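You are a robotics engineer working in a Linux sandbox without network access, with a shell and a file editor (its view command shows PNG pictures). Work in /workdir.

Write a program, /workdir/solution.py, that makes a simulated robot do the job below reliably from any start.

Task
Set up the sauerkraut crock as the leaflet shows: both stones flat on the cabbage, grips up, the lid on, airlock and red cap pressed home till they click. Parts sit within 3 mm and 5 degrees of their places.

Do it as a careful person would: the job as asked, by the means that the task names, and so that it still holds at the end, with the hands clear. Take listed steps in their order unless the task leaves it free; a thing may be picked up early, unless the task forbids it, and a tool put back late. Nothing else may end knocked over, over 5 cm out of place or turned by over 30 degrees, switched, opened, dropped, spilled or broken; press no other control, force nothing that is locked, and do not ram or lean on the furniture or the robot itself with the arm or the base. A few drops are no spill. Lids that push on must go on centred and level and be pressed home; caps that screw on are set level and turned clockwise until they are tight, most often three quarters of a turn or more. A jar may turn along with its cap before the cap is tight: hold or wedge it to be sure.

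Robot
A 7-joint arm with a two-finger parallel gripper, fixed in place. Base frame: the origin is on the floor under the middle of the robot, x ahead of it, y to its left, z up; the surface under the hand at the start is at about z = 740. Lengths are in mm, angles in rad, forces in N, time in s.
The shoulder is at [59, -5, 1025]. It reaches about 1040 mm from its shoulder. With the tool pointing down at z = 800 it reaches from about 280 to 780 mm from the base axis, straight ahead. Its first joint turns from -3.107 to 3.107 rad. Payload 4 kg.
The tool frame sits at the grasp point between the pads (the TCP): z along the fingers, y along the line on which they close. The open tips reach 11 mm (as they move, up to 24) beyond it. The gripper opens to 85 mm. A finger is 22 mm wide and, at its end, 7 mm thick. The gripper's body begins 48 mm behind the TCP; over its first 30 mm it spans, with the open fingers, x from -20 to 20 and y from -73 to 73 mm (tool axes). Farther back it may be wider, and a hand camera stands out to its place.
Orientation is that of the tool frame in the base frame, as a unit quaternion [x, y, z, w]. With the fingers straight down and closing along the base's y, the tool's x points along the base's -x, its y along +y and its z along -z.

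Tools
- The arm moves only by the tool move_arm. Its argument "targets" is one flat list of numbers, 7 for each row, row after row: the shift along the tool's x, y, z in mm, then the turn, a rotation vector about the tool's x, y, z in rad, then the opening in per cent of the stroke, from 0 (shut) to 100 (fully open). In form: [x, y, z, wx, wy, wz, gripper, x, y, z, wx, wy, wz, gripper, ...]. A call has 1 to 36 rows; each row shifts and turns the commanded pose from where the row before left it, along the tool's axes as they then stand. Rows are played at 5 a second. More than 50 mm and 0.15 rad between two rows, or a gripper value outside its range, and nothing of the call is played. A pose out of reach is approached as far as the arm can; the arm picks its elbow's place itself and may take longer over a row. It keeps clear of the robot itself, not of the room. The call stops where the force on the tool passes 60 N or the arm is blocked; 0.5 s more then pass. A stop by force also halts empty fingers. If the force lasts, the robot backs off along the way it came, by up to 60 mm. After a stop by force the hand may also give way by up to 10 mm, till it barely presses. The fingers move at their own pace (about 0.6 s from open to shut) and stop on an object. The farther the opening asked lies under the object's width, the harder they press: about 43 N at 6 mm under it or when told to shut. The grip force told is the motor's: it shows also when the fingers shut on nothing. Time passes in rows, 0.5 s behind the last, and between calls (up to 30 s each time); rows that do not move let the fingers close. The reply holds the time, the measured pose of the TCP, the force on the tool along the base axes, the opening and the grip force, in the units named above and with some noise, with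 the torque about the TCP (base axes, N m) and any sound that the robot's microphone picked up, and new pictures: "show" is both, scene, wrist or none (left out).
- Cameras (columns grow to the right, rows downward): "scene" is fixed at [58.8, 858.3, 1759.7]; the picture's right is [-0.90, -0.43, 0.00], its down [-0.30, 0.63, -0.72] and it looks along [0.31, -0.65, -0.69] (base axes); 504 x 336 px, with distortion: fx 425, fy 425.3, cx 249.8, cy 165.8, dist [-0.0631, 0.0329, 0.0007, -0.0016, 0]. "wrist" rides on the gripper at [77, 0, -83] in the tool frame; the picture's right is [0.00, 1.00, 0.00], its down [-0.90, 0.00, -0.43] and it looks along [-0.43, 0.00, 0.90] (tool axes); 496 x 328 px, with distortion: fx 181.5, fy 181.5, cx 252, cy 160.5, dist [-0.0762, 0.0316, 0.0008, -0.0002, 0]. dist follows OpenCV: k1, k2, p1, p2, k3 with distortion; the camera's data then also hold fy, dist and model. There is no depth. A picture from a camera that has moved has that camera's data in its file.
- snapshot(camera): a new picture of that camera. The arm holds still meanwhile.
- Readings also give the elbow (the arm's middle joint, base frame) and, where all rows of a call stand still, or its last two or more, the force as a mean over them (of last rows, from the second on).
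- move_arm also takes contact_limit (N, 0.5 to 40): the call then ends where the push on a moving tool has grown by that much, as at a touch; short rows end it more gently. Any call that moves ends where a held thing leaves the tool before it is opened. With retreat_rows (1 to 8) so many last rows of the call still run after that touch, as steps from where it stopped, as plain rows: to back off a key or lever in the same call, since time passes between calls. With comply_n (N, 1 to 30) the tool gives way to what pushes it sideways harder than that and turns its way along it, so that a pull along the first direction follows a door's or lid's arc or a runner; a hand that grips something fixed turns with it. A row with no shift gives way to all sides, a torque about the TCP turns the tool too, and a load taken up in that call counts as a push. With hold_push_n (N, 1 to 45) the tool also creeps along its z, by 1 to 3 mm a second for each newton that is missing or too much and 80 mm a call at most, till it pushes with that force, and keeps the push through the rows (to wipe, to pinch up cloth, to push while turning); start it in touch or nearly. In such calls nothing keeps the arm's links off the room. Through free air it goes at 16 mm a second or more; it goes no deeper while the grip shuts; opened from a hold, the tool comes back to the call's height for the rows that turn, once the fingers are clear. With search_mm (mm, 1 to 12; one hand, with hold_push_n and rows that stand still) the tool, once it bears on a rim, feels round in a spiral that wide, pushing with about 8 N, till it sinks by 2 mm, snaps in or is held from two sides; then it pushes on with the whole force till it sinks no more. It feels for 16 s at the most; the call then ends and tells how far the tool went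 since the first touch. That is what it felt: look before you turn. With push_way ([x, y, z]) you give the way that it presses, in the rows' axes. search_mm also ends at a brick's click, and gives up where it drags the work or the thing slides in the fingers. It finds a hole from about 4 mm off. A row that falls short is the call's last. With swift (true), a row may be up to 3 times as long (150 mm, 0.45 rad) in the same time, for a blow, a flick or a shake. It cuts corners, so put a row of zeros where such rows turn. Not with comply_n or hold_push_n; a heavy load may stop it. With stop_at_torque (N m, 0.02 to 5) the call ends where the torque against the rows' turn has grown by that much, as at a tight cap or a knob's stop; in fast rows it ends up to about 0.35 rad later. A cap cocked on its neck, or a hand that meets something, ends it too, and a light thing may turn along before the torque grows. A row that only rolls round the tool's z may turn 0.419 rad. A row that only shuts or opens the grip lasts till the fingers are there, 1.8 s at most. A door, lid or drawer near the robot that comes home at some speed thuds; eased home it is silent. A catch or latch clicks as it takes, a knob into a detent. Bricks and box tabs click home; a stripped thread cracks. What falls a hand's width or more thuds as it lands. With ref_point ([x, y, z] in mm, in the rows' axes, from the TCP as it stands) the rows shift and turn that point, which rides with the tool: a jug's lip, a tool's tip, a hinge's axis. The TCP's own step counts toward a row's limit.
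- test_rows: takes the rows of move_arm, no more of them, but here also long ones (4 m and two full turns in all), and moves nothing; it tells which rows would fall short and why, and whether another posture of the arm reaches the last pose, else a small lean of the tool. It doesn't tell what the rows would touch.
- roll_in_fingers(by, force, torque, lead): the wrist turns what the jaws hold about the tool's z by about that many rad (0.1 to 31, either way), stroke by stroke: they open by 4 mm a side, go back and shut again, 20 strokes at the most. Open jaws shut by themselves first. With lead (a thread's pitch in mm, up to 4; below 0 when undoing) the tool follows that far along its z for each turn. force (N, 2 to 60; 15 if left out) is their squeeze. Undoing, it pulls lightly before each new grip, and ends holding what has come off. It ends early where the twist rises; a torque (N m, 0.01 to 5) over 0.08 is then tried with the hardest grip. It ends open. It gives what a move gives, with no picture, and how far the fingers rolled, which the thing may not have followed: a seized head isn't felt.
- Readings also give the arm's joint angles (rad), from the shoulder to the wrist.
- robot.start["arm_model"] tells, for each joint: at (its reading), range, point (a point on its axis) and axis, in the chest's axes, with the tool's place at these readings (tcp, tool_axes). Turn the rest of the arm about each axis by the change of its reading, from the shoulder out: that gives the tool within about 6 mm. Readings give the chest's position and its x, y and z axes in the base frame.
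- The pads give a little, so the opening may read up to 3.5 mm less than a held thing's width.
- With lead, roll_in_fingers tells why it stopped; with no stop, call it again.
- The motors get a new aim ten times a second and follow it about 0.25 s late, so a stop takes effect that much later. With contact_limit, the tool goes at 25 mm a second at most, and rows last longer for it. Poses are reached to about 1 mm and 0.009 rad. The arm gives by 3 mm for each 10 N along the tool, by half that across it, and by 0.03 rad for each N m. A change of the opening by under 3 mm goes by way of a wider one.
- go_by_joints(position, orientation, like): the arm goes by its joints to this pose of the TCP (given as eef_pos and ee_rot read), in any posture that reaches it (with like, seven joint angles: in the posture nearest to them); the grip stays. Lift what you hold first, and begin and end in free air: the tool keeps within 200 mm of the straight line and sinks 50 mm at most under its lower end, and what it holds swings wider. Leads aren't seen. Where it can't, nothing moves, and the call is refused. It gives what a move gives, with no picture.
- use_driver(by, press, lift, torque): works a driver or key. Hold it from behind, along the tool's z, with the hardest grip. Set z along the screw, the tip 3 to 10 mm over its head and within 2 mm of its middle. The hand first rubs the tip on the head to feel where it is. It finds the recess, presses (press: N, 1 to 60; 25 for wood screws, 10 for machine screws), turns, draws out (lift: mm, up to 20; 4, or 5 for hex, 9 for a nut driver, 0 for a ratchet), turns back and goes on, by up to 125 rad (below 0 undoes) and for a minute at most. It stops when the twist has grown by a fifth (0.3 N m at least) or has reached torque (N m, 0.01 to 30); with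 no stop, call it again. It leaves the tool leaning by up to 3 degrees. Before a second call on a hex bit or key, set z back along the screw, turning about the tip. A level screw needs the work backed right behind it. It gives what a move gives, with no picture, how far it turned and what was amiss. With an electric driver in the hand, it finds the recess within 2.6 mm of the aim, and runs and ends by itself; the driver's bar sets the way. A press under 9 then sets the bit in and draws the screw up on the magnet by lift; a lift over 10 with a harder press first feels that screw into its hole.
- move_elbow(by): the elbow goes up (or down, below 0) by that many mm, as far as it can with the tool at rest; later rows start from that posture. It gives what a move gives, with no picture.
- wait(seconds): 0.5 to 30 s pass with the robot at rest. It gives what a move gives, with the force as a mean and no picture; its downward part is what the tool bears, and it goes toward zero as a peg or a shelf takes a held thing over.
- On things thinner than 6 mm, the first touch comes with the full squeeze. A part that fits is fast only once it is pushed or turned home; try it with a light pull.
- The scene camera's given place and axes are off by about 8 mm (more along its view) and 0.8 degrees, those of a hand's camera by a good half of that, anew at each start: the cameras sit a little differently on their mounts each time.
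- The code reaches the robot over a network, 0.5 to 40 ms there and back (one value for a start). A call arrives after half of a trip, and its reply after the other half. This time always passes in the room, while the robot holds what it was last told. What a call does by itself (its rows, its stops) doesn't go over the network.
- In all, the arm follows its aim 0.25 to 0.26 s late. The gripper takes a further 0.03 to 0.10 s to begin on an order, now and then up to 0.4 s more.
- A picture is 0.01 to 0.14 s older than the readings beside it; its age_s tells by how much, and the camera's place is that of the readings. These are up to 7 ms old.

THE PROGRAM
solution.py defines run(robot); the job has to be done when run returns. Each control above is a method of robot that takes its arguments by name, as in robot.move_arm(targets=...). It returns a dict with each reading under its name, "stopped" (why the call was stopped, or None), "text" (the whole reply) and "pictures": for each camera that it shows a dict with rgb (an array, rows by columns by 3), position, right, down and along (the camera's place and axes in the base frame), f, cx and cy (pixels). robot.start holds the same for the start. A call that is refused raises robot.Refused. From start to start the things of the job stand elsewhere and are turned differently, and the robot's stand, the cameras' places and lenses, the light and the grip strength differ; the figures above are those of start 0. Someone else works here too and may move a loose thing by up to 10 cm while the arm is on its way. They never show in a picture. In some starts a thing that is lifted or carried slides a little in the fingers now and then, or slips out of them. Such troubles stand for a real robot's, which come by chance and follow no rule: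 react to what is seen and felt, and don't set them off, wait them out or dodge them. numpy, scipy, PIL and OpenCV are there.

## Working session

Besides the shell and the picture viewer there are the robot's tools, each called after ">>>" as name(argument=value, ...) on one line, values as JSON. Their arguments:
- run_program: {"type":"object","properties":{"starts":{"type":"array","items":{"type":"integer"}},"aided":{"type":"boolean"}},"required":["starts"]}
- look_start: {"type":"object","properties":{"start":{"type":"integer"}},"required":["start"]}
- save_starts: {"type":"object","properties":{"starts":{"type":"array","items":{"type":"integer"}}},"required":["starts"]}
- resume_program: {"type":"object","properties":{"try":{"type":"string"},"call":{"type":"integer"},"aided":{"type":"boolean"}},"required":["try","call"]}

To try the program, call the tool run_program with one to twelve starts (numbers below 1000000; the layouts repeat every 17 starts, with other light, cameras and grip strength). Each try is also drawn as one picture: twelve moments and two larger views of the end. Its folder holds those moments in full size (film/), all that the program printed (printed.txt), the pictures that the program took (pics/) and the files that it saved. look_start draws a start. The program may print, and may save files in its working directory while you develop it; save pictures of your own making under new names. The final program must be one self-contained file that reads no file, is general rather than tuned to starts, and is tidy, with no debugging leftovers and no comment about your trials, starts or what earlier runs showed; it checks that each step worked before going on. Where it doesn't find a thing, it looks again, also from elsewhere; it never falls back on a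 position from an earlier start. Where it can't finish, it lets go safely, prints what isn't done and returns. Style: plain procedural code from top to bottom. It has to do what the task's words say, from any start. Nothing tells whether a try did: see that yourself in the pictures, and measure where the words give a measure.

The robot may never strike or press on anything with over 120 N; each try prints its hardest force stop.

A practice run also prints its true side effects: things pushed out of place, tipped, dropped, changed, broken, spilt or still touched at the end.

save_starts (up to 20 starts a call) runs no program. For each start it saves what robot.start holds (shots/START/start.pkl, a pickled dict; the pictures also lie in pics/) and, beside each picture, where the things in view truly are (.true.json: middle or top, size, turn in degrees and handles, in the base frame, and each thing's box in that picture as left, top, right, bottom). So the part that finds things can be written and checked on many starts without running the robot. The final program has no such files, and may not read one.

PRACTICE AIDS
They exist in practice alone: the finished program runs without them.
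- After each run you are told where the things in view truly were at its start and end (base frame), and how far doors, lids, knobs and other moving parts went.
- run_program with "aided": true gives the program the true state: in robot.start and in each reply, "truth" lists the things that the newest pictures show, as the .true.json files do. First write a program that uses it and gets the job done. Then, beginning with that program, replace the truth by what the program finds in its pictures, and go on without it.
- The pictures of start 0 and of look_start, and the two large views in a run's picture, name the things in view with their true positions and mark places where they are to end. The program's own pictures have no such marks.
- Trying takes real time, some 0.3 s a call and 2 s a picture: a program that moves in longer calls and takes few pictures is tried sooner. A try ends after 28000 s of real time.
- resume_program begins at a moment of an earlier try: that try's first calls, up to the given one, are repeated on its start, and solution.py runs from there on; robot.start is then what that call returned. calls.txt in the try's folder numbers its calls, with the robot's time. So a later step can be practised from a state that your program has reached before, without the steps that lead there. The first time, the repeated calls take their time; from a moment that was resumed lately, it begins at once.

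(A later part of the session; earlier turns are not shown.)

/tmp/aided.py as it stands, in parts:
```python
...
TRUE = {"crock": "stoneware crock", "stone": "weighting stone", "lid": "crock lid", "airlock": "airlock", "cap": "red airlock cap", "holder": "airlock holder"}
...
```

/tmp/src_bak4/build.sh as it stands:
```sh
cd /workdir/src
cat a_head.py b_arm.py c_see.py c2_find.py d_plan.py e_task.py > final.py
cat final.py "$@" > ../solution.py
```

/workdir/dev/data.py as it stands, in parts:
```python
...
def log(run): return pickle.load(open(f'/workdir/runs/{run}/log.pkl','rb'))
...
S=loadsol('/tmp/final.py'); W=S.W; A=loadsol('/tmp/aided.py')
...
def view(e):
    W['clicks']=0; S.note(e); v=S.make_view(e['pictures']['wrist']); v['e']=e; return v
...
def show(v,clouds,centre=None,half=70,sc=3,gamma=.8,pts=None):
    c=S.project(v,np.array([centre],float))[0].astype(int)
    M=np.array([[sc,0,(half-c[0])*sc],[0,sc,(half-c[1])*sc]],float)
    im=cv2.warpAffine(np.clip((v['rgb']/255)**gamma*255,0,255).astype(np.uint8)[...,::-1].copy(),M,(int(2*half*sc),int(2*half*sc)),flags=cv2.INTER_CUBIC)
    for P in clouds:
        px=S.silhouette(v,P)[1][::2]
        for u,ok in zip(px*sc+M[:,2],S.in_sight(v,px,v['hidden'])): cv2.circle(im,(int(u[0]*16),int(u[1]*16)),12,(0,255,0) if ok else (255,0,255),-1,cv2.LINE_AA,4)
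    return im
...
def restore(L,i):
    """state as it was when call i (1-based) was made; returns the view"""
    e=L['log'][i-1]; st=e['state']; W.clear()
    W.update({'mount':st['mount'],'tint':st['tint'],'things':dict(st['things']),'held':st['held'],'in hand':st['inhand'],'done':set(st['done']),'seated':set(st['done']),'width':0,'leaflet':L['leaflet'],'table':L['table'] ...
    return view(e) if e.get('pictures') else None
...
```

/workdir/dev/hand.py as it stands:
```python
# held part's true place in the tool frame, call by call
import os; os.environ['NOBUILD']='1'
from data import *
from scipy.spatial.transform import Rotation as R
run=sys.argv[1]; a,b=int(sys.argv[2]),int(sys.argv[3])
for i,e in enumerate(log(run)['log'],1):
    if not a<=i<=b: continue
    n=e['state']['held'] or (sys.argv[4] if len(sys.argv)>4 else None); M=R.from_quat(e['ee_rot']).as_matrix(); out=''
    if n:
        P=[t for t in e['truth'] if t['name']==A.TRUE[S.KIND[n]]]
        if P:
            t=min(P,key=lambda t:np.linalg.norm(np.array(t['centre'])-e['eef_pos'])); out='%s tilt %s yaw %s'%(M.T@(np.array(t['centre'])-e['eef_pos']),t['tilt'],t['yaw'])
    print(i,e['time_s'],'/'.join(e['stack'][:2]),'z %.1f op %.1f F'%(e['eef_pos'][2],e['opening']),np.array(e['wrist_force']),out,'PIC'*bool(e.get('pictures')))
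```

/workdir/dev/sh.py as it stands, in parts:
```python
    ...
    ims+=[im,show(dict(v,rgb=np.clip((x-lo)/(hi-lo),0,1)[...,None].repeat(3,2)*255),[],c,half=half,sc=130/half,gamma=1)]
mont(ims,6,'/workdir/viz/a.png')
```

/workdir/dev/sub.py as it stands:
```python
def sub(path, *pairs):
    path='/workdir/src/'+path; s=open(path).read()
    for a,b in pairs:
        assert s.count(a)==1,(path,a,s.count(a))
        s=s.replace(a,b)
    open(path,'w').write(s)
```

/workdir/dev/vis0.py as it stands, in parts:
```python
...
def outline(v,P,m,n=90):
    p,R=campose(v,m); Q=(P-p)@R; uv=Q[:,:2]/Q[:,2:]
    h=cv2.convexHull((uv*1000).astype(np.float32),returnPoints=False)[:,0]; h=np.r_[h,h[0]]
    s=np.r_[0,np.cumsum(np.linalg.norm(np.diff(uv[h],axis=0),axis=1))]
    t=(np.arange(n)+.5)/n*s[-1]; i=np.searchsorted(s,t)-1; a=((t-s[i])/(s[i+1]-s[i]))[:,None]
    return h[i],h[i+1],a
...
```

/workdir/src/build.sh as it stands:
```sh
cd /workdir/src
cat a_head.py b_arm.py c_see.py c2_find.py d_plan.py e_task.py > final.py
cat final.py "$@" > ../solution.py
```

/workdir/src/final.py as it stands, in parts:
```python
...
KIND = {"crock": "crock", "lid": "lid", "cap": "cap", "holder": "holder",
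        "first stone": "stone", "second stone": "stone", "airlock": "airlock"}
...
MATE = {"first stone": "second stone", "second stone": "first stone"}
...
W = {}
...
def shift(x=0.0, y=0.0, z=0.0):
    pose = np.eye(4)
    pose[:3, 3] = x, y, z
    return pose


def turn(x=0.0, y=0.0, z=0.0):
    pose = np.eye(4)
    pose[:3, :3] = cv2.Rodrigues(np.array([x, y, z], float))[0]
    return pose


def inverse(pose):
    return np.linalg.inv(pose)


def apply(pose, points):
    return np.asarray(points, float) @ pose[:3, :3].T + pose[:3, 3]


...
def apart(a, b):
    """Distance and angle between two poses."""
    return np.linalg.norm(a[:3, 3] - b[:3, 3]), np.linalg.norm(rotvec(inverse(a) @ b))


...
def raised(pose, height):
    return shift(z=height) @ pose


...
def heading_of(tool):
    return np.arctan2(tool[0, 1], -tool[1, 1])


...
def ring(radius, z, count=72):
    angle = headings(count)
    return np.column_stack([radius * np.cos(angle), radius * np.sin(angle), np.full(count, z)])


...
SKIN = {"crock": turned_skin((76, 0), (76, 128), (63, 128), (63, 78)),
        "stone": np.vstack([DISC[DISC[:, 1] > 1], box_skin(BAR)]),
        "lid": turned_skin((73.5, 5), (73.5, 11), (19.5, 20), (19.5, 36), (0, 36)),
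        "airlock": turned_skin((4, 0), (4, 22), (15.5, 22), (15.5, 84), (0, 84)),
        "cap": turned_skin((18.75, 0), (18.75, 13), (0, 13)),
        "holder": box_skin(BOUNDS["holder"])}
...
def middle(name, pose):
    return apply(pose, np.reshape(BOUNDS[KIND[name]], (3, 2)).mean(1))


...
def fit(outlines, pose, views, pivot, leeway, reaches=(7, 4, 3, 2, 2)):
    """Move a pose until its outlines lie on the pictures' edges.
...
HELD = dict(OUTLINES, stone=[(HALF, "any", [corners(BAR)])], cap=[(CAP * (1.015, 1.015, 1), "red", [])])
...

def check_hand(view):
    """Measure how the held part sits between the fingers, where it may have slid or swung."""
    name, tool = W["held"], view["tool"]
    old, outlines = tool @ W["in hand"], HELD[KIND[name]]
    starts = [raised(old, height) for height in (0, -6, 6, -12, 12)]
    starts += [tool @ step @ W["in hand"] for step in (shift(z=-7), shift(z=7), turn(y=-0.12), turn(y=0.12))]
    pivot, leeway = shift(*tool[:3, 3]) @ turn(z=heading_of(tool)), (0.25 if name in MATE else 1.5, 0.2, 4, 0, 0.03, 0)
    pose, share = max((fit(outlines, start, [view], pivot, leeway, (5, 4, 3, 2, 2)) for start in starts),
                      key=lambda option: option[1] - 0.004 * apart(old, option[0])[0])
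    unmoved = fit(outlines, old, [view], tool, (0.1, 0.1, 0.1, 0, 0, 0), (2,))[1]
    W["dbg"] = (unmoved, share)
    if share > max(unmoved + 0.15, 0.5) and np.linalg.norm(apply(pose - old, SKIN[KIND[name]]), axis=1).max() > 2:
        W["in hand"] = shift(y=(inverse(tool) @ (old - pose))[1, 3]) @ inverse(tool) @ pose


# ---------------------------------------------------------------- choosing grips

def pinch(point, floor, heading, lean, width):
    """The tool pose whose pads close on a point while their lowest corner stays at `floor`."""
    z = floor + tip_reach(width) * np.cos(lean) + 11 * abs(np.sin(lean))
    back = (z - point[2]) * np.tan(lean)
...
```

```bash
cd /workdir/dev; cat slides.py eh.py; sh ../src/build.sh shim_log.py shim_check.py; cp ../src/final.py /tmp/final.py
```

```text
import os; os.environ['NOBUILD']='1'
from data import *
from scipy.spatial.transform import Rotation as R
for r in sorted(glob.glob('/workdir/runs/0[1-9][0-9]_*/log.pkl')):
    run=r.split('/')[-2]
    if run[:3]<'012' or (len(sys.argv)>1 and run[:3] not in sys.argv): continue
    last=None
    for i,e in enumerate(log(run)['log'],1):
        n=e.get('state',{}).get('held')
        if not n or e['opening']<8: last=None; continue
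        P=[t for t in e.get('truth') or [] if t['name']==A.TRUE[S.KIND[n]]]
        if not P: continue
        M=R.from_quat(e['ee_rot']).as_matrix(); t=min(P,key=lambda t:np.linalg.norm(np.array(t['centre'])-e['eef_pos']))
        d=M.T@(np.array(t['centre'])-e['eef_pos'])
        if last is not None and np.linalg.norm(d-last[0])>2.4: print(run,i,n,'/'.join(e['stack'][1:4]),d-last[0],'lean %.0f'%np.degrees(np.arccos(-M[2,2])),'tilt',last[1],t['tilt'],'op',last[2],e['opening'])
        last=(d,t['tilt'],e['opening'])
# replay check_hand() on all logged pictures with a held part
from data import *
RUNS=sorted(r.split('/')[-2] for r in glob.glob('/workdir/runs/0[1-9][0-9]_*/log.pkl') if r.split('/')[-2][:3]>='018')
RUNS=[r for r in RUNS if len(sys.argv)<2 or r[:3] in sys.argv]
def cases(L):
    for i,e in enumerate(L['log'],1):
        if e.get('pictures') and e['state']['held'] and e.get('truth') and e['opening']>8 and e['stack'][1] in ('line_up','lay_down','hover'): yield i,e
def one(run):
    L=log(run); R=[]; rng=np.random.default_rng(0)
    for i,e in cases(L):
        v=restore(L,i); n=W['held']; W['mount']=pickle.load(open('/tmp/mount_%s.pkl'%run,'rb'))[1] if run<'021' else W['mount']; c=S.middle(n,v['tool']@W['in hand'])
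        P=[t for t in e['truth'] if t['name']==A.TRUE[S.KIND[n]]]
        if not P: continue
        t=min(P,key=lambda t:np.linalg.norm(t['centre']-c)); M=v['tool'][:3,:3].T
        d0=M@(t['centre']-c)
        if np.linalg.norm(d0)>30: continue
        true=S.shift(*d0)@W['in hand']
        for dz in (0,-9,4):
            W['in hand']=S.shift(*rng.normal(0,.5,1),0,0)@S.shift(*(M@(0,0,-dz)))@S.shift(d0[0],0,d0[2])@e['state']['inhand']@S.shift(y=-.6*(n in S.MATE and run<'021' and e['opening']<30)); W['dbg']=(0,0)
            S.check_hand(v); p=v['tool']@W['in hand']
            d=M@(S.middle(n,p)-t['centre']); 
            R.append((S.KIND[n]+' '+'',run[9:]+':%d'%i,dz,d,np.degrees(np.arccos(p[2,2].clip(-1,1)))-t['tilt'],W['dbg'],e['opening']))
    return R
if __name__=='__main__':
    from multiprocessing import Pool
    cv2.setNumThreads(1)
    R=sum(Pool(2).map(one,RUNS,1),[])
    for c in sorted({r[0] for r in R}):
      for slid in (0,1):
        Q=[r for r in R if r[0]==c and bool(r[2])==slid]
        G=[r for r in Q if np.hypot(*r[3][::2])<2.5]; B=[r for r in Q if not any(r is g for g in G)]
        if G:
            D=np.array([[*r[3],r[4]] for r in G]); q=np.array([r[5] for r in G])
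            print('%-13s %d n%3d mean'%(c,slid,len(G)),D.mean(0),'sd',D.std(0),'share min %.2f med %.2f'%(q[:,1].min(),np.median(q[:,1])),end=' ')
        print('BAD',len(B),[(r[1],r[2],r[3][::2].round().tolist(),np.round(r[5],2).tolist()) for r in B[:3]] if B else '')
```

```bash
cd /workdir/dev; cat > swings.py <<'EOF'
# events where the held part's tilt relative to what the program believes jumps
import os; os.environ['NOBUILD']='1'
from data import *
from scipy.spatial.transform import Rotation as R
for r in sorted(glob.glob('/workdir/runs/0[1-9][0-9]_*/log.pkl')):
    run=r.split('/')[-2]
    if run[:3]<'018' or (len(sys.argv)>1 and run[:3] not in sys.argv): continue
    last=0
    for i,e in enumerate(log(run)['log'],1):
        n=e.get('state',{}).get('held')
        if not n or e['opening']<8: last=0; continue
        P=[t for t in e.get('truth') or [] if t['name']==A.TRUE[S.KIND[n]]]
        if not P: continue
        tool=S.shift(*e['eef_pos']); tool[:3,:3]=R.from_quat(e['ee_rot']).as_matrix(); t=min(P,key=lambda t:np.linalg.norm(np.array(t['centre'])-e['eef_pos']))
        p=tool@e['state']['inhand']; d=t['tilt']-np.degrees(np.arccos(p[2,2].clip(-1,1)))
        if abs(d)>3 and abs(d-last)>2.5: print(run,i,n,'/'.join(e['stack'][1:4]),'tilt',t['tilt'],'off %.0f'%d)
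        last=d
EOF
python3 swings.py
```

```text
018_start26 48 second stone feel/insert/set_in_place tilt 9 off 9
018_start26 68 second stone feel/insert/set_in_place tilt 4 off 4
018_start26 86 second stone travel/lay_down/set_in_place tilt 4 off 4
019_start32 174 airlock rise/pick/set_in_place tilt 94 off 4
019_start33 137 cap pick/set_in_place/run tilt 180 off 180
019_start33 222 cap pick/set_in_place/run tilt 180 off 180
019_start33 305 cap pick/set_in_place/run tilt 179 off 178
019_start33 379 cap pick/set_in_place/run tilt 179 off 179
019_start33 456 cap pick/set_in_place/run tilt 180 off 180
021_start33 14 cap rise/pick/move tilt 180 off 180
021_start33 32 cap rise/pick/move tilt 180 off 180
021_start33 41 cap turn_cap_over/move/set_in_place tilt 90 off 90
022_start62 137 cap travel/hover/line_up tilt 6 off 6
022_start64 131 cap travel/hover/line_up tilt 6 off 6
023_start68 218 cap travel/hover/line_up tilt 11 off 11
023_start72 156 airlock rise/pick/move tilt 105 off 15
```

```bash
cd /workdir/dev; python3 hand.py 023_start68 214 228 cap; python3 hand.py 022_start62 134 146 cap;  python3 hand.py 022_start64 128 140 cap; python3 slides.py 019 020 022 023 | cut -c1-150
```

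```text
214 413.1 play/feel z 764.8 op 64.1 F [ 0.6  0.9 -0.1] [-0.6  1.  19. ] tilt 0 yaw 89.0 
215 413.8 look/approach z 764.5 op 64.1 F [-0.3 -0.2  0. ] [-0.3  1.1 18.8] tilt 0 yaw 89.0 PIC
216 415.0 fingers/grasp z 764.7 op 37.0 F [0.2 0.5 0.7] [-0.6  0.  17.9] tilt 0 yaw 89.0 
217 416.6 play/rise z 835.5 op 37.0 F [ 0.1 -0.8 -0.7] [-0.6 -0.  17.7] tilt 0 yaw 89.0 
218 424.4 play/travel z 1009.9 op 37.0 F [-0.6 -0.2  0.5] [-7.9 -0.1 22.8] tilt 11 yaw 89.0 
219 425.2 look/hover z 1010.2 op 37.0 F [ 0.6 -1.1 -0.3] [-8.  -0.2 23.1] tilt 11 yaw 89.0 PIC
220 426.1 play/travel z 1017.3 op 37.0 F [-0.5 -0.2  0.7] [-8.1 -0.2 23.1] tilt 13 yaw 89.0 
221 426.9 look/hover z 1017.3 op 37.0 F [ 0.6 -0.3  0.7] [-8.1 -0.2 23.1] tilt 13 yaw 89.0 PIC
222 427.9 play/travel z 1001.9 op 37.0 F [-0.7  0.1 -1.1] [-7.5 -0.3 22.8] tilt 13 yaw 89.0 
223 428.7 play/steady z 1002.1 op 37.0 F [ 0.3 -0.1 -1.7] [-7.4  0.4 23. ] tilt 13 yaw 89.0 
224 434.2 play/feel z 983.9 op 37.0 F [-0.1 -0.1  1.2] [-7.3  0.2 22.8] tilt 13 yaw 89.0 
225 437.2 play/feel z 979.2 op 37.0 F [ 1.1  0.2 -1.3] [-8.   0.1 22. ] tilt 3 yaw 89.0 
226 438.1 fingers/let_go z 980.1 op 64.1 F [-0.3  0.9 -0.4] [-7.1 -0.2 23.1] tilt 0 yaw 89.0 
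227 439.6 play/rise z 1049.6 op 64.1 F [-0.4  0.1  0. ] [-22.7  -0.7  90.8] tilt 0 yaw 89.0 
228 440.7 play/travel z 1040.0 op 64.1 F [ 0.1 -0.6 -0.3] [ 3.  -0.1 88.2] tilt 0 yaw 89.0 
134 276.8 play/rise z 835.8 op 36.8 F [0.  0.1 0.1] [-1.1  0.2 18.9] tilt 0 yaw 148.0 
135 283.6 play/travel z 1011.3 op 36.8 F [-0.2 -0.3 -0.1] [-1.  -0.1 13.4] tilt 1 yaw 134.0 
136 284.3 look/hover z 1011.3 op 36.8 F [ 0.4 -0.4 -0.6] [-1.  -0.  13.4] tilt 1 yaw 134.0 PIC
137 285.4 play/travel z 1006.9 op 36.8 F [-0.8 -1.1 -0.4] [-1.3 -0.  13.1] tilt 6 yaw 134.0 
138 286.1 look/hover z 1006.8 op 36.8 F [-0.2 -0.2 -1. ] [-0.1 -0.1 13.4] tilt 6 yaw 134.0 PIC
139 287.2 play/travel z 991.8 op 36.8 F [ 0.6  0.7 -0.6] [-0.7  0.6 13.2] tilt 6 yaw 134.0 
140 291.9 play/feel z 978.6 op 36.8 F [-0.9 -0.3  0.3] [-1.5  0.1 13.8] tilt 6 yaw 134.0 
141 293.5 play/feel z 977.9 op 36.8 F [ 0.7 -0.3  0.1] [-1.2 -0.1 13.2] tilt 6 yaw 134.0 
142 297.2 play/feel z 971.1 op 36.8 F [-1.7  0.2  2.4] [-0.8  0.6 13.5] tilt 6 yaw 134.0 
143 301.3 play/feel z 968.4 op 36.8 F [-2.1 -0.7  2.1] [-0.8  0.5 12.8] tilt 0 yaw 134.0 
144 302.2 fingers/let_go z 967.9 op 63.9 F [-0.2  0.3  0.2] [-1.8  0.2 11.9] tilt 0 yaw 134.0 
145 303.7 play/rise z 1036.1 op 63.9 F [0.9 0.9 0.2] [-22.2   0.6  77. ] tilt 0 yaw 134.0 
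146 305.0 play/rise z 1035.7 op 63.9 F [ 0.2  0.5 -0.1] [-22.2   0.5  76.6] tilt 0 yaw 134.0 
128 278.3 play/travel z 1013.2 op 37.5 F [ 0.1  0.5 -0.1] [-0.6  0.3 21.2] tilt 1 yaw 21.0 
129 279.5 play/travel z 1013.1 op 37.5 F [ 0.   0.6 -0.2] [-0.4  0.3 21.2] tilt 1 yaw 21.0 
130 280.2 look/hover z 1013.1 op 37.5 F [-0.3 -0.4  0.2] [-0.4  0.4 21.2] tilt 1 yaw 21.0 PIC
131 281.1 play/travel z 1013.4 op 37.5 F [-0.8  0.1 -1.2] [-1.4 -0.5 20.7] tilt 6 yaw 21.0 
132 281.8 look/hover z 1013.6 op 37.5 F [-1.2  0.   0.6] [-1.2  0.3 21. ] tilt 6 yaw 21.0 PIC
133 282.9 play/travel z 999.9 op 37.5 F [-0.4  0.5 -0.1] [-0.7 -0.1 20.4] tilt 6 yaw 21.0 
134 284.1 play/travel z 999.9 op 37.5 F [-0.8  1.5  0.4] [-0.7 -0.1 20.4] tilt 6 yaw 21.0 
135 290.4 play/feel z 978.3 op 37.5 F [ 1.  -0.5  1.3] [-1.   0.  20.7] tilt 6 yaw 21.0 
136 293.2 play/feel z 975.9 op 37.5 F [-0.3 -0.8  0.3] [-1.2 -0.1 20.3] tilt 3 yaw 21.0 
137 294.1 fingers/let_go z 976.0 op 63.6 F [-0.1 -0.6 -0.5] [-2.2 -1.  20.1] tilt 0 yaw 21.0 
138 295.8 play/rise z 1045.6 op 63.6 F [-0.5  0.3 -0.6] [-18.5  -0.4  87.8] tilt 0 yaw 21.0 
139 296.9 play/travel z 1040.8 op 63.6 F [0.4 0.3 0. ] [-17.   -0.7  87.3] tilt 0 yaw 21.0 
140 297.8 fingers/overlook z 1041.1 op 85.0 F [-0.3  0.   0.7] [-17.1  -0.5  87.6] tilt 0 yaw 21.0 
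019_start28 41 first stone travel/line_up/insert [-0.1 -1.1  4.9] lean 0 tilt 0 0 op 14.0 14.0
019_start30 34 first stone rise/pick/set_in_place [-0.1  0.9  3.6] lean 0 tilt 0 0 op 13.9 13.9
019_start30 52 second stone rise/pick/set_in_place [-0.9  0.   4.9] lean 0 tilt 0 0 op 13.9 13.9
019_start30 53 second stone travel/line_up/insert [-0.  -0.3  3.7] lean 0 tilt 0 0 op 13.9 13.9
019_start31 144 airlock rise/pick/set_in_place [-48.7   1.7  50. ] lean 45 tilt 90 89 op 31.3 27.5
019_start32 90 second stone feel/lower/insert [-0.1 -0.8  3.4] lean 0 tilt 0 0 op 14.0 14.0
019_start32 129 airlock rise/pick/set_in_place [-7.9 -0.5  8.4] lean 38 tilt 90 91 op 32.0 30.8
019_start32 174 airlock rise/pick/set_in_place [-33.2   0.7  30.8] lean 45 tilt 90 94 op 31.9 30.8
019_start34 62 first stone travel/line_up/insert [0.2 0.2 4.6] lean 0 tilt 0 0 op 14.0 14.0
019_start34 88 second stone travel/line_up/insert [-0.6 -1.   8.5] lean 0 tilt 0 0 op 14.0 14.0
019_start34 89 second stone line_up/insert/set_in_place [0.7 0.3 3.7] lean 0 tilt 0 0 op 14.0 14.0
020_start46 42 second stone travel/hover/line_up [ 0.3 -0.2  4.8] lean 0 tilt 0 1 op 13.9 13.9
022_start51 25 first stone travel/hover/line_up [ 0.5 -0.9  4.4] lean 0 tilt 0 0 op 13.9 13.9
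022_start54 42 first stone travel/hover/line_up [ 0.5 -0.6  4. ] lean 0 tilt 0 1 op 13.8 13.8
022_start54 150 airlock travel/hover/line_up [1.9 0.  3.5] lean 45 tilt 90 2 op 30.8 30.8
022_start62 135 cap travel/hover/line_up [ 0.1 -0.2 -5.6] lean 11 tilt 0 1 op 36.8 36.8
023_start68 24 first stone travel/hover/line_up [-0.2  0.2  6.7] lean 0 tilt 0 0 op 13.8 13.8
023_start68 46 first stone travel/insert/move [ 0.3 -1.   3.8] lean 0 tilt 0 0 op 14.2 14.2
023_start68 72 first stone travel/insert/move [0.9 0.2 4. ] lean 0 tilt 0 0 op 14.0 14.0
023_start68 218 cap travel/hover/line_up [-7.2 -0.   5.1] lean 11 tilt 0 11 op 37.0 37.0
023_start70 28 first stone travel/hover/line_up [ 0.1 -0.1  2.5] lean 0 tilt 0 1 op 13.7 13.7
023_start71 103 lid feel/lower/insert [0.2 0.6 2.9] lean 11 tilt 0 0 op 38.8 38.1
023_start72 32 first stone feel/lower/insert [0.2 0.9 4.4] lean 0 tilt 0 1 op 13.8 13.8
023_start72 57 second stone travel/hover/line_up [-0.1 -0.2  5. ] lean 0 tilt 0 0 op 14.1 14.1
023_start73 195 airlock travel/hover/line_up [ 1.8 -0.7  3. ] lean 46 tilt 51 3 op 30.9 30.9
023_start76 25 first stone travel/hover/line_up [-0.7 -0.1  3.1] lean 12 tilt 0 0 op 13.9 13.9
023_start76 49 second stone travel/hover/line_up [-0.4  0.3  4.8] lean 0 tilt 1 1 op 13.9 13.9
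```

```bash
cd /workdir/dev; python3 - <<'EOF'
from sub import sub
sub('c2_find.py',
('''    starts += [tool @ step @ W["in hand"] for step in (shift(z=-7), shift(z=7), turn(y=-0.12), turn(y=0.12))]
''','''    steps = [shift(z=-7), shift(z=7)] + [turn(y=swing) for swing in (-0.36, -0.24, -0.12, 0.12, 0.24, 0.36)]
    starts += [tool @ step @ W["in hand"] for step in steps]
'''),
('''key=lambda option: option[1] - 0.004 * apart(old, option[0])[0])''','''key=lambda option: option[1] - np.dot((0.004, 0.5), apart(old, option[0])))'''))
EOF
cat > eh2.py <<'EOF'
# replay check_hand() as it ran, and with a made-up swing of the belief
import os; os.environ['NOBUILD']='1'
from data import *
RUNS=sorted(r.split('/')[-2] for r in glob.glob('/workdir/runs/0[2-9][0-9]_*/log.pkl') if r.split('/')[-2][:3] in sys.argv)
def one(run):
    L=log(run); R=[]; rng=np.random.default_rng(0)
    for i,e in enumerate(L['log'],1):
        if not(e.get('pictures') and e['state']['held'] and e.get('truth') and e['opening']>8 and e['stack'][1]=='hover'): continue
        v=restore(L,i); n=W['held']; c=S.middle(n,v['tool']@W['in hand'])
        P=[t for t in e['truth'] if t['name']==A.TRUE[S.KIND[n]]]
        if not P: continue
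        t=min(P,key=lambda t:np.linalg.norm(t['centre']-c)); M=v['tool'][:3,:3].T
        for sw in (0,rng.choice([-1,1])*rng.uniform(.1,.3)):
            W['in hand']=S.turn(y=sw)@e['state']['inhand']; W['dbg']=(0,0)
            S.check_hand(v); p=v['tool']@W['in hand']
            R.append((S.KIND[n],run[9:]+':%d'%i,sw,M@(S.middle(n,p)-t['centre']),np.degrees(np.arccos(p[2,2].clip(-1,1)))-t['tilt'],W['dbg']))
    return R
if __name__=='__main__':
    from multiprocessing import Pool
    cv2.setNumThreads(1)
    R=sum(Pool(2).map(one,RUNS,1),[])
    for c in sorted({r[0] for r in R}):
      for slid in (0,1):
        Q=[r for r in R if r[0]==c and bool(r[2])==slid]
        G=[r for r in Q if np.hypot(*r[3][::2])<2.5 and abs(r[4])<4]; B=[r for r in Q if not any(r is g for g in G)]
        D=np.array([[*r[3],r[4]] for r in G]); q=np.array([r[5] for r in G])
        print('%-8s %d n%3d mean'%(c,slid,len(G)),D.mean(0),'sd',D.std(0),'share min %.2f med %.2f'%(q[:,1].min(),np.median(q[:,1])),'BAD',len(B))
        for r in B[:5]: print('     ',r[1],'%.2f'%r[2],r[3],'%.0f'%r[4],np.round(r[5],2).tolist())
EOF
sh ../src/build.sh shim_log.py shim_check.py; cp ../src/final.py /tmp/final.py; time python3 eh2.py 022 023
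```

```text
airlock  0 n 48 mean [-0.4  0.   0.1 -0.1] sd [0.6 0.3 0.5 0.6] share min 0.39 med 0.75 BAD 12
      62:95 0.00 [ 1.   0.  -3.2] 1 [0.54, 0.75]
      72:159 0.00 [ 1.6 -0.1 -8.1] -16 [0.32, 0.54]
      72:169 0.00 [ 1.4 -0.2 -8.1] -15 [0.53, 0.55]
      72:177 0.00 [ 1.1  0.1 -8. ] -15 [0.58, 0.66]
      72:186 0.00 [ 1.8 -0.1 -8.3] -15 [0.57, 0.59]
airlock  1 n 20 mean [-0.5  0.   0.2  0.8] sd [0.8 0.3 0.8 1.3] share min 0.61 med 0.81 BAD 40
      52:98 -0.28 [-0.9  0.3  3.2] -6 [0.0, 0.88]
      52:116 0.25 [ 2.  -0.1 -0.4] 5 [0.26, 0.56]
      53:177 0.21 [ 3.7 -0.2 -1.9] 7 [0.41, 0.64]
      54:152 0.25 [ 1.1  0.1 -0.6] 12 [0.39, 0.64]
      57:96 -0.28 [ 1.7 -0.5 -5.4] 7 [0.0, 0.78]
cap      0 n 23 mean [ 0.2  0.   0.2 -0.1] sd [0.5 0.3 0.5 0.5] share min 0.86 med 0.96 BAD 4
      62:138 0.00 [-1.5  0.1  1. ] -6 [0.98, 1.0]
      64:132 0.00 [-0.2 -0.3  0.8] -6 [1.0, 1.0]
      68:219 0.00 [0.6 0.2 1.2] -9 [0.43, 0.98]
      68:221 0.00 [0.7 0.2 1.2] -13 [0.98, 1.0]
cap      1 n  5 mean [ 0.1 -0.2 -0.   2.6] sd [0.9 0.3 0.9 1.1] share min 0.95 med 0.98 BAD 22
      52:137 0.21 [ 2.9 -0.1 -4.7] 11 [0.0, 0.83]
      53:201 0.26 [-0.2 -0.4 -0.2] 13 [0.0, 1.0]
      53:208 0.10 [0.1 0.  0.9] 6 [0.07, 1.0]
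      54:173 0.21 [ 3.6 -0.3 -4.5] 10 [0.0, 0.88]
      55:144 0.21 [ 0.9 -0.4 -0.6] 4 [0.0, 0.88]
lid      0 n 23 mean [ 0.4 -0.  -0.2  0.2] sd [0.3 0.3 0.4 0.1] share min 0.67 med 0.81 BAD 0
lid      1 n 23 mean [ 0.4 -0.  -0.3  0.5] sd [0.4 0.3 0.4 0.5] share min 0.67 med 0.81 BAD 0
stone    0 n 53 mean [ 0.1 -0.   0.1  0.2] sd [0.6 0.4 0.4 0.2] share min 0.58 med 0.94 BAD 0
stone    1 n 52 mean [ 0.1 -0.   0.1  0.6] sd [0.5 0.4 0.5 0.5] share min 0.58 med 0.95 BAD 1
      57:52 0.11 [ 2.   0.6 -1.5] 1 [0.25, 0.55]
real	0m38.285s
user	1m13.206s
sys	0m0.703s
```

```bash
cd /workdir/dev; cat > sh2.py <<'EOF'
# held part: picture, channel and believed outline.  args: run:call ...
import os; os.environ['NOBUILD']='1'
from data import *
ims=[]
for a in sys.argv[1:]:
    run,i=a.split(':')[:2]; L=log(run); v=restore(L,int(i)); n=W['held']; p=v['tool']@W['in hand']
    if a.count(':')>1: p=v['tool']@S.turn(y=float(a.split(':')[2]))@W['in hand']
    cl=[S.apply(p,o[0]) for o in S.HELD[S.KIND[n]]]
    top=show(v,cl,S.middle(n,p),half=90,sc=2.5)
    w=dict(v,rgb=np.repeat(np.clip(128+400*(v['cool']-np.median(v['cool']))/3,0,255)[...,None],3,2))
    ims.append(np.vstack([top,show(w,[],S.middle(n,p),half=90,sc=2.5,gamma=1)]))
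cv2.imwrite('/workdir/viz/a.png',np.hstack(ims))
EOF
python3 sh2.py 023_start72:159 023_start72:159:-0.26 023_start66:149 022_start52:116
```

```text
(no output)
```

View /workdir/viz/a.png

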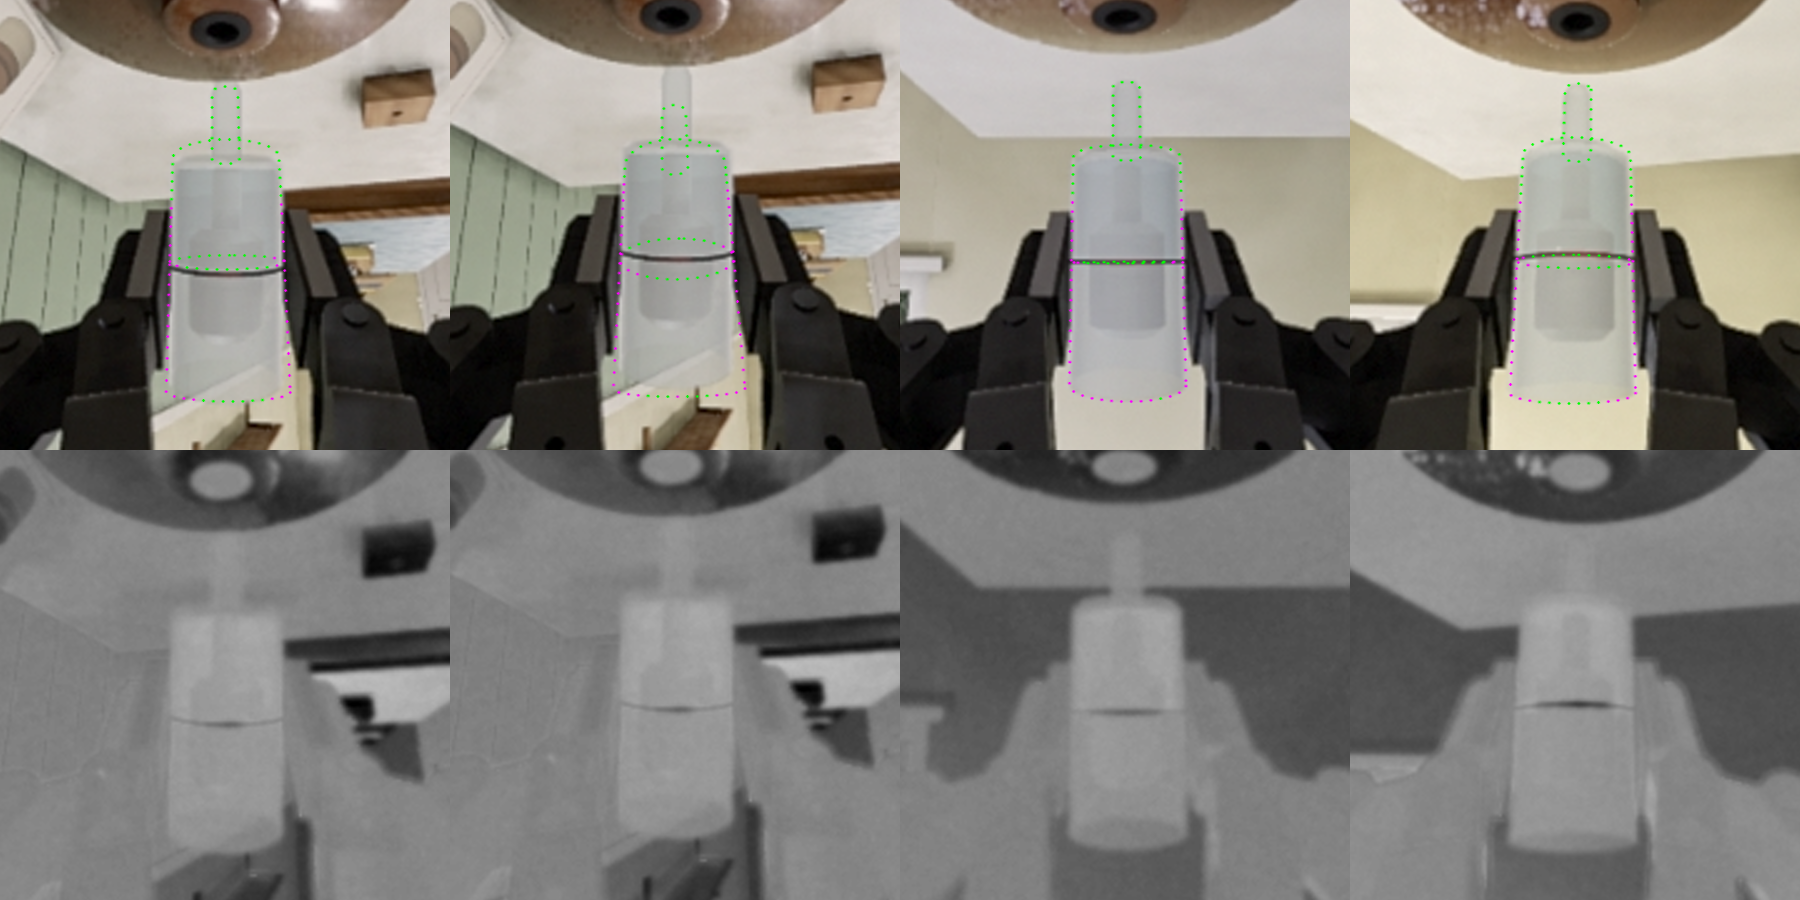

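```bash
cd /workdir/dev; python3 - <<'EOF'
from sub import sub
s=open('/workdir/src/c2_find.py').read()
a=s.index('def check_hand'); 
s=s[:a]+'''def check_hand(view):
    """Measure how the held part sits between the fingers, where it may have slid or swung."""
    name, tool = W["held"], view["tool"]
    old, outlines = tool @ W["in hand"], HELD[KIND[name]]
    pivot = shift(*apply(tool, (0, 0, 15))) @ turn(z=heading_of(tool))
    swings = [pivot @ turn(y=angle) @ inverse(pivot) @ old for angle in (0, -0.13, 0.13, -0.26, 0.26)]
    starts = [raised(pose, height) for pose in swings for height in (0, -6, 6)] + [raised(old, -12), raised(old, 12)]
    starts += [tool @ shift(z=depth) @ W["in hand"] for depth in (-7, 7)]
    leeway = (0.25 if name in MATE else 1.5, 0.2, 4, 0, 0.03, 0)

    def merit(option):
        pose, share = option
        return share - np.dot((0.004, 0.5), apart(pivot, pose @ inverse(old) @ pivot))

    pose, share = max((fit(outlines, start, [view], pivot, leeway, (5, 4, 3, 2, 2)) for start in starts), key=merit)
    unmoved = fit(outlines, old, [view], tool, (0.1, 0.1, 0.1, 0, 0, 0), (2,))[1]
    W["dbg"] = (unmoved, share)
    if share > max(unmoved + 0.15, 0.5) and np.linalg.norm(apply(pose - old, SKIN[KIND[name]]), axis=1).max() > 2:
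        W["in hand"] = shift(y=(inverse(tool) @ (old - pose))[1, 3]) @ inverse(tool) @ pose
'''
open('/workdir/src/c2_find.py','w').write(s)
EOF
cat > eh2.py <<'EOF'
# replay check_hand() as it ran, and with a made-up swing of the belief
import os; os.environ['NOBUILD']='1'
from data import *
RUNS=sorted(r.split('/')[-2] for r in glob.glob('/workdir/runs/0[2-9][0-9]_*/log.pkl') if r.split('/')[-2][:3] in sys.argv)
KINDS=[k for k in sys.argv if k in S.HELD] or list(S.HELD)
if os.environ.get('X'): exec(os.environ['X'],S.__dict__)
def one(run):
    L=log(run); R=[]; rng=np.random.default_rng(0); first=None
    for i,e in enumerate(L['log'],1):
        if not e['state']['held']: first=None
        elif first is None: first=e['state']['inhand']
        if not(e.get('pictures') and e['state']['held'] and e.get('truth') and e['opening']>8 and e['stack'][1]=='hover'): continue
        if S.KIND[e['state']['held']] not in KINDS: continue
        v=restore(L,i); n=W['held']; c=S.middle(n,v['tool']@W['in hand'])
        P=[t for t in e['truth'] if t['name']==A.TRUE[S.KIND[n]]]
        if not P: continue
        t=min(P,key=lambda t:np.linalg.norm(t['centre']-c)); M=v['tool'][:3,:3].T
        for sw in (0,rng.choice([-1,1])*rng.uniform(.1,.3)):
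            W['in hand']=S.shift(*M@(0,0,rng.uniform(0,4)*bool(sw)))@S.shift(z=16)@S.turn(y=sw)@S.shift(z=-16)@first; W['dbg']=(0,0)
            S.check_hand(v); p=v['tool']@W['in hand']; q=v['tool']@e['state']['inhand']
            R.append((S.KIND[n],run[9:]+':%d'%i,sw,M@(S.middle(n,p)-t['centre']),np.degrees(np.arccos(p[2,2].clip(-1,1)))-t['tilt'],W['dbg']))
    return R
if __name__=='__main__':
    from multiprocessing import Pool
    cv2.setNumThreads(1)
    R=sum(Pool(2).map(one,RUNS,1),[])
    for c in sorted({r[0] for r in R}):
      for slid in (0,1):
        Q=[r for r in R if r[0]==c and bool(r[2])==slid]
        G=[r for r in Q if np.hypot(*r[3][::2])<2.5 and abs(r[4])<4]; B=[r for r in Q if not any(r is g for g in G)]
        D=np.array([[*r[3],r[4]] for r in G]); q=np.array([r[5] for r in G])
        print('%-8s %d n%3d mean'%(c,slid,len(G)),D.mean(0),'sd',D.std(0),'share min %.2f med %.2f'%(q[:,1].min(),np.median(q[:,1])),'BAD',len(B))
        for r in B[:int(os.environ.get('N',4))]: print('     ',r[1],'%.2f'%r[2],r[3],'%.0f'%r[4],np.round(r[5],2).tolist())
EOF
sh ../src/build.sh shim_log.py shim_check.py; cp ../src/final.py /tmp/final.py; python3 eh2.py 022 023 airlock cap
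echo ANY; X='HELD["airlock"]=[(BODY,"any",[STEM]),(STEM,"any",[BODY]),(ring(15.6,52),"line",[])]' python3 eh2.py 022 023 airlock
echo MIX; X='HELD["airlock"]=[(BODY,"cool",[STEM]),(STEM,"any",[BODY]),(ring(15.6,52),"line",[])]' python3 eh2.py 022 023 airlock
```

```text
airlock  0 n 47 mean [-0.4  0.   0.1 -0. ] sd [0.6 0.3 0.5 0.6] share min 0.39 med 0.74 BAD 13
      58:462 0.00 [ 1.1  0.  -2.3] 1 [0.77, 0.93]
      58:484 0.00 [-2.3 -0.2  3.6] 1 [0.66, 0.85]
      72:159 0.00 [ 1.6 -0.1 -8.1] -16 [0.32, 0.55]
      72:169 0.00 [ 1.8 -0.2 -8.2] -15 [0.38, 0.55]
airlock  1 n 28 mean [-0.6  0.   0.1  0.1] sd [0.8 0.2 0.8 1.5] share min 0.48 med 0.78 BAD 32
      52:98 0.15 [-0.8  0.3  3.3] -7 [0.47, 0.86]
      52:116 0.26 [ 0.1 -0.   1. ] 13 [0.22, 0.5]
      53:177 0.26 [ 3.5 -0.2 -1.8] 6 [0.43, 0.63]
      54:152 0.26 [-2.6  0.1  1.8] 14 [0.45, 0.73]
cap      0 n 25 mean [ 0.2 -0.   0.1 -0.1] sd [0.5 0.3 0.5 0.5] share min 0.86 med 0.98 BAD 2
      68:219 0.00 [0.5 0.2 1.2] -11 [0.43, 1.0]
      68:221 0.00 [0.6 0.2 1.4] -11 [0.43, 0.98]
cap      1 n  2 mean [ 0.  -0.2 -0.5  2.5] sd [0.9 0.2 0.9 0.5] share min 0.96 med 0.98 BAD 25
      52:137 0.21 [ 1.1 -0.1 -3.4] 12 [0.52, 0.87]
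      53:201 0.21 [-0.6 -0.4  0.3] 12 [0.41, 1.0]
      53:208 0.10 [1.1 0.  0.4] 6 [0.89, 1.0]
      54:173 0.21 [ 1.4 -0.3 -3.2] 11 [0.53, 0.92]
ANY
airlock  0 n 49 mean [-0.4  0.   0.1 -0.2] sd [0.5 0.2 0.5 0.7] share min 0.62 med 0.80 BAD 11
      58:484 0.00 [-2.5 -0.2  4.1] 1 [0.72, 0.9]
      58:491 0.00 [-2.3  0.5  4.3] 1 [0.77, 0.96]
      58:499 0.00 [-3.4  0.   4.4] 1 [0.74, 0.95]
      72:177 0.00 [ 0.8  0.1 -7.8] -14 [0.4, 0.66]
airlock  1 n 36 mean [-0.5 -0.   0.2  0.1] sd [0.5 0.3 0.7 1.3] share min 0.59 med 0.80 BAD 24
      53:177 0.26 [-1.4 -0.2 -3. ] 15 [0.45, 0.55]
      54:115 0.15 [-2.7  0.1 -3.2] 8 [0.35, 0.66]
      55:123 0.26 [-1.6 -0.4  7.4] 13 [0.37, 0.65]
      57:125 0.26 [-1.5  0.3 -2.9] 15 [0.6, 0.66]
MIX
airlock  0 n 49 mean [-0.3  0.  -0.   0.1] sd [0.7 0.3 0.5 0.7] share min 0.56 med 0.83 BAD 11
      58:462 0.00 [ 1.1  0.  -2.3] 1 [0.77, 0.93]
      62:95 0.00 [ 1.   0.  -3.2] 1 [0.52, 0.75]
      72:169 0.00 [ 2.  -0.2 -8.3] -14 [0.43, 0.7]
      72:177 0.00 [ 1.8  0.1 -8.4] -14 [0.35, 0.71]
airlock  1 n 36 mean [-0.3  0.   0.1 -0.1] sd [0.7 0.2 0.7 1.4] share min 0.57 med 0.84 BAD 24
      52:98 0.15 [-1.1  0.3  4.3] -8 [0.47, 0.89]
      53:177 0.26 [-2.  -0.2 -2.4] 8 [0.46, 0.65]
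      54:115 0.15 [-0.4  0.1 -3. ] 6 [0.38, 0.66]
      55:103 0.15 [ 0.   0.6 -2. ] 4 [0.32, 0.7]
```

```bash
cd /workdir/dev; cat > eh3.py <<'EOF'
import os; os.environ['NOBUILD']='1'
from data import *
O={'cool':S.HELD['airlock'],'any':[(S.BODY,"any",[S.STEM]),(S.STEM,"any",[S.BODY]),(S.ring(15.6,52),"line",[])]}
for a in ('023_start72:159','023_start72:177','022_start58:484','022_start58:499','022_start62:95','022_start53:177'):
    run,i=a.split(':'); L=log(run); e=L['log'][int(i)-1]; v=restore(L,int(i)); tool=v['tool']; p=tool@W['in hand']
    t=[t for t in e['truth'] if t['name']=='airlock'][0]; c=S.middle('airlock',p)
    print(a,'tilt',t['tilt'],'believed off',tool[:3,:3].T@(c-t['centre']))
    for k,o in O.items():
        out=[]
        for sw in np.radians([-20,-15,-10,-5,0,5,10,15,20]):
            piv=S.shift(*t['centre'])@S.turn(z=S.heading_of(tool))
            q=piv@S.turn(y=sw)@S.inverse(piv)@S.shift(*(t['centre']-c))@p
            q2,sh=S.fit(o,q,[v],piv,(.3,.3,.3,0,0,0),(3,2,2))
            out.append('%.2f'%sh)
        print('  ',k,' '.join(out))
EOF
python3 eh3.py
```

```text
023_start72:159 tilt 16 believed off [ 1.9 -0.1 -1.4]
   cool 0.49 0.65 0.45 0.34 0.37 0.22 0.19 0.19 0.24
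   any 0.71 0.80 0.59 0.49 0.46 0.31 0.36 0.41 0.48
023_start72:177 tilt 15 believed off [ 1.1  0.1 -8. ]
   cool 0.48 0.70 0.54 0.44 0.41 0.26 0.24 0.29 0.35
   any 0.60 0.77 0.58 0.48 0.40 0.36 0.35 0.33 0.45
022_start58:484 tilt 0 believed off [ 0.1 -0.2 -0. ]
   cool 0.56 0.51 0.52 0.51 0.65 0.74 0.45 0.38 0.35
   any 0.48 0.42 0.44 0.44 0.78 0.75 0.46 0.41 0.51
022_start58:499 tilt 1 believed off [-1.7  0.   0.9]
   cool 0.44 0.52 0.51 0.65 0.75 0.40 0.39 0.35 0.45
   any 0.37 0.37 0.46 0.56 0.76 0.47 0.50 0.44 0.39
022_start62:95 tilt 90 believed off [-0.2  0.   0.3]
   cool 0.37 0.37 0.44 0.56 0.57 0.54 0.58 0.39 0.24
   any 0.30 0.29 0.41 0.43 0.56 0.62 0.60 0.46 0.55
022_start53:177 tilt 0 believed off [-0.7 -0.2 -0. ]
   cool 0.52 0.48 0.57 0.55 0.63 0.71 0.27 0.29 0.34
   any 0.56 0.51 0.50 0.54 0.82 0.77 0.50 0.46 0.48
```

```bash
cd /workdir/dev; python3 - <<'EOF'
from sub import sub
sub('c2_find.py',('(0.004, 0.5)','(0.006, 0.25)'))
EOF
sh ../src/build.sh shim_log.py shim_check.py; cp ../src/final.py /tmp/final.py; N=2 python3 eh2.py 022 023 cap
echo ANY; N=8 X='HELD["airlock"]=[(BODY,"any",[STEM]),(STEM,"any",[BODY]),(ring(15.6,52),"line",[])]' python3 eh2.py 022 023 airlock
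echo BOTH; N=8 X='HELD["airlock"]=[(BODY,"cool",[STEM]),(BODY,"any",[STEM]),(STEM,"any",[BODY]),(ring(15.6,52),"line",[]),(ring(15.6,52),"line",[])]' python3 eh2.py 022 023 airlock
```

```text
cap      0 n 25 mean [ 0.2 -0.   0.1 -0.1] sd [0.4 0.3 0.4 0.5] share min 0.86 med 0.98 BAD 2
      68:219 0.00 [0.9 0.2 0.8] -10 [0.43, 1.0]
      68:221 0.00 [0.9 0.2 0.9] -11 [0.43, 0.98]
cap      1 n  8 mean [ 0.4 -0.1 -0.2  0. ] sd [0.9 0.3 0.5 0.7] share min 0.93 med 0.98 BAD 19
      52:137 0.15 [ 1.8 -0.1 -2.9] 8 [0.53, 0.87]
      53:201 0.15 [ 1.  -0.4 -0.2] 9 [0.6, 1.0]
ANY
airlock  0 n 53 mean [-0.4 -0.   0.1 -0.1] sd [0.5 0.2 0.5 0.7] share min 0.62 med 0.79 BAD 7
      58:484 0.00 [-2.5 -0.2  4.1] 1 [0.72, 0.9]
      58:491 0.00 [-2.3  0.5  4.3] 1 [0.77, 0.96]
      58:499 0.00 [-3.4  0.   4.4] 1 [0.74, 0.95]
      72:231 0.00 [-3.  -0.3  2.1] -16 [0.39, 0.69]
      72:239 0.00 [ 0.5 -0.4 -7. ] -16 [0.47, 0.82]
      72:245 0.00 [ 0.9 -0.3 -6.6] -15 [0.47, 0.85]
      75:112 0.00 [-1.2 -0.3  2.6] -3 [0.64, 0.91]
airlock  1 n 41 mean [-0.5 -0.   0.2  0.2] sd [0.6 0.3 0.7 1.3] share min 0.59 med 0.80 BAD 19
      53:177 0.26 [-1.4 -0.2 -3. ] 15 [0.45, 0.57]
      54:115 0.15 [-2.7  0.1 -3.2] 8 [0.35, 0.66]
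      55:123 0.26 [-1.6 -0.4  7.4] 13 [0.37, 0.65]
      57:125 0.26 [-1.5  0.3 -2.9] 15 [0.6, 0.74]
      58:462 0.15 [ 2.5  0.  -5.4] 4 [0.4, 0.92]
      62:95 0.15 [-3.4  0.   5.6] -7 [0.06, 0.71]
      62:116 0.26 [-3.4 -0.2  1. ] 14 [0.36, 0.6]
      65:101 0.15 [-1.4  0.2  2.5] -2 [0.48, 0.91]
BOTH
airlock  0 n 58 mean [-0.3 -0.  -0.1  0.2] sd [0.6 0.3 0.5 1. ] share min 0.63 med 0.79 BAD 2
      58:484 0.00 [-1.  -0.2 -1.3] 6 [0.73, 0.93]
      72:245 0.00 [ 0.9 -0.3 -6.7] -15 [0.48, 0.76]
airlock  1 n 46 mean [-0.5 -0.   0.   0.5] sd [0.7 0.3 0.7 1.2] share min 0.59 med 0.78 BAD 14
      52:98 0.15 [-1.1  0.3  4. ] -7 [0.55, 0.8]
      55:123 0.26 [-0.2 -0.4  5.8] 13 [0.32, 0.57]
      57:96 0.15 [ 1.5 -0.5 -4.6] 6 [0.38, 0.82]
      65:101 0.15 [-1.2  0.2  2.3] -3 [0.54, 0.91]
      68:163 0.15 [-1.7  0.2  2.1] -0 [0.49, 0.88]
      69:127 0.26 [-0.2 -0.2 -0.8] 17 [0.39, 0.62]
      71:149 0.21 [-0.1  0.  -1.4] 5 [0.45, 0.68]
      71:165 0.14 [-0.2 -0.3 -2.5] 7 [0.46, 0.69]
```

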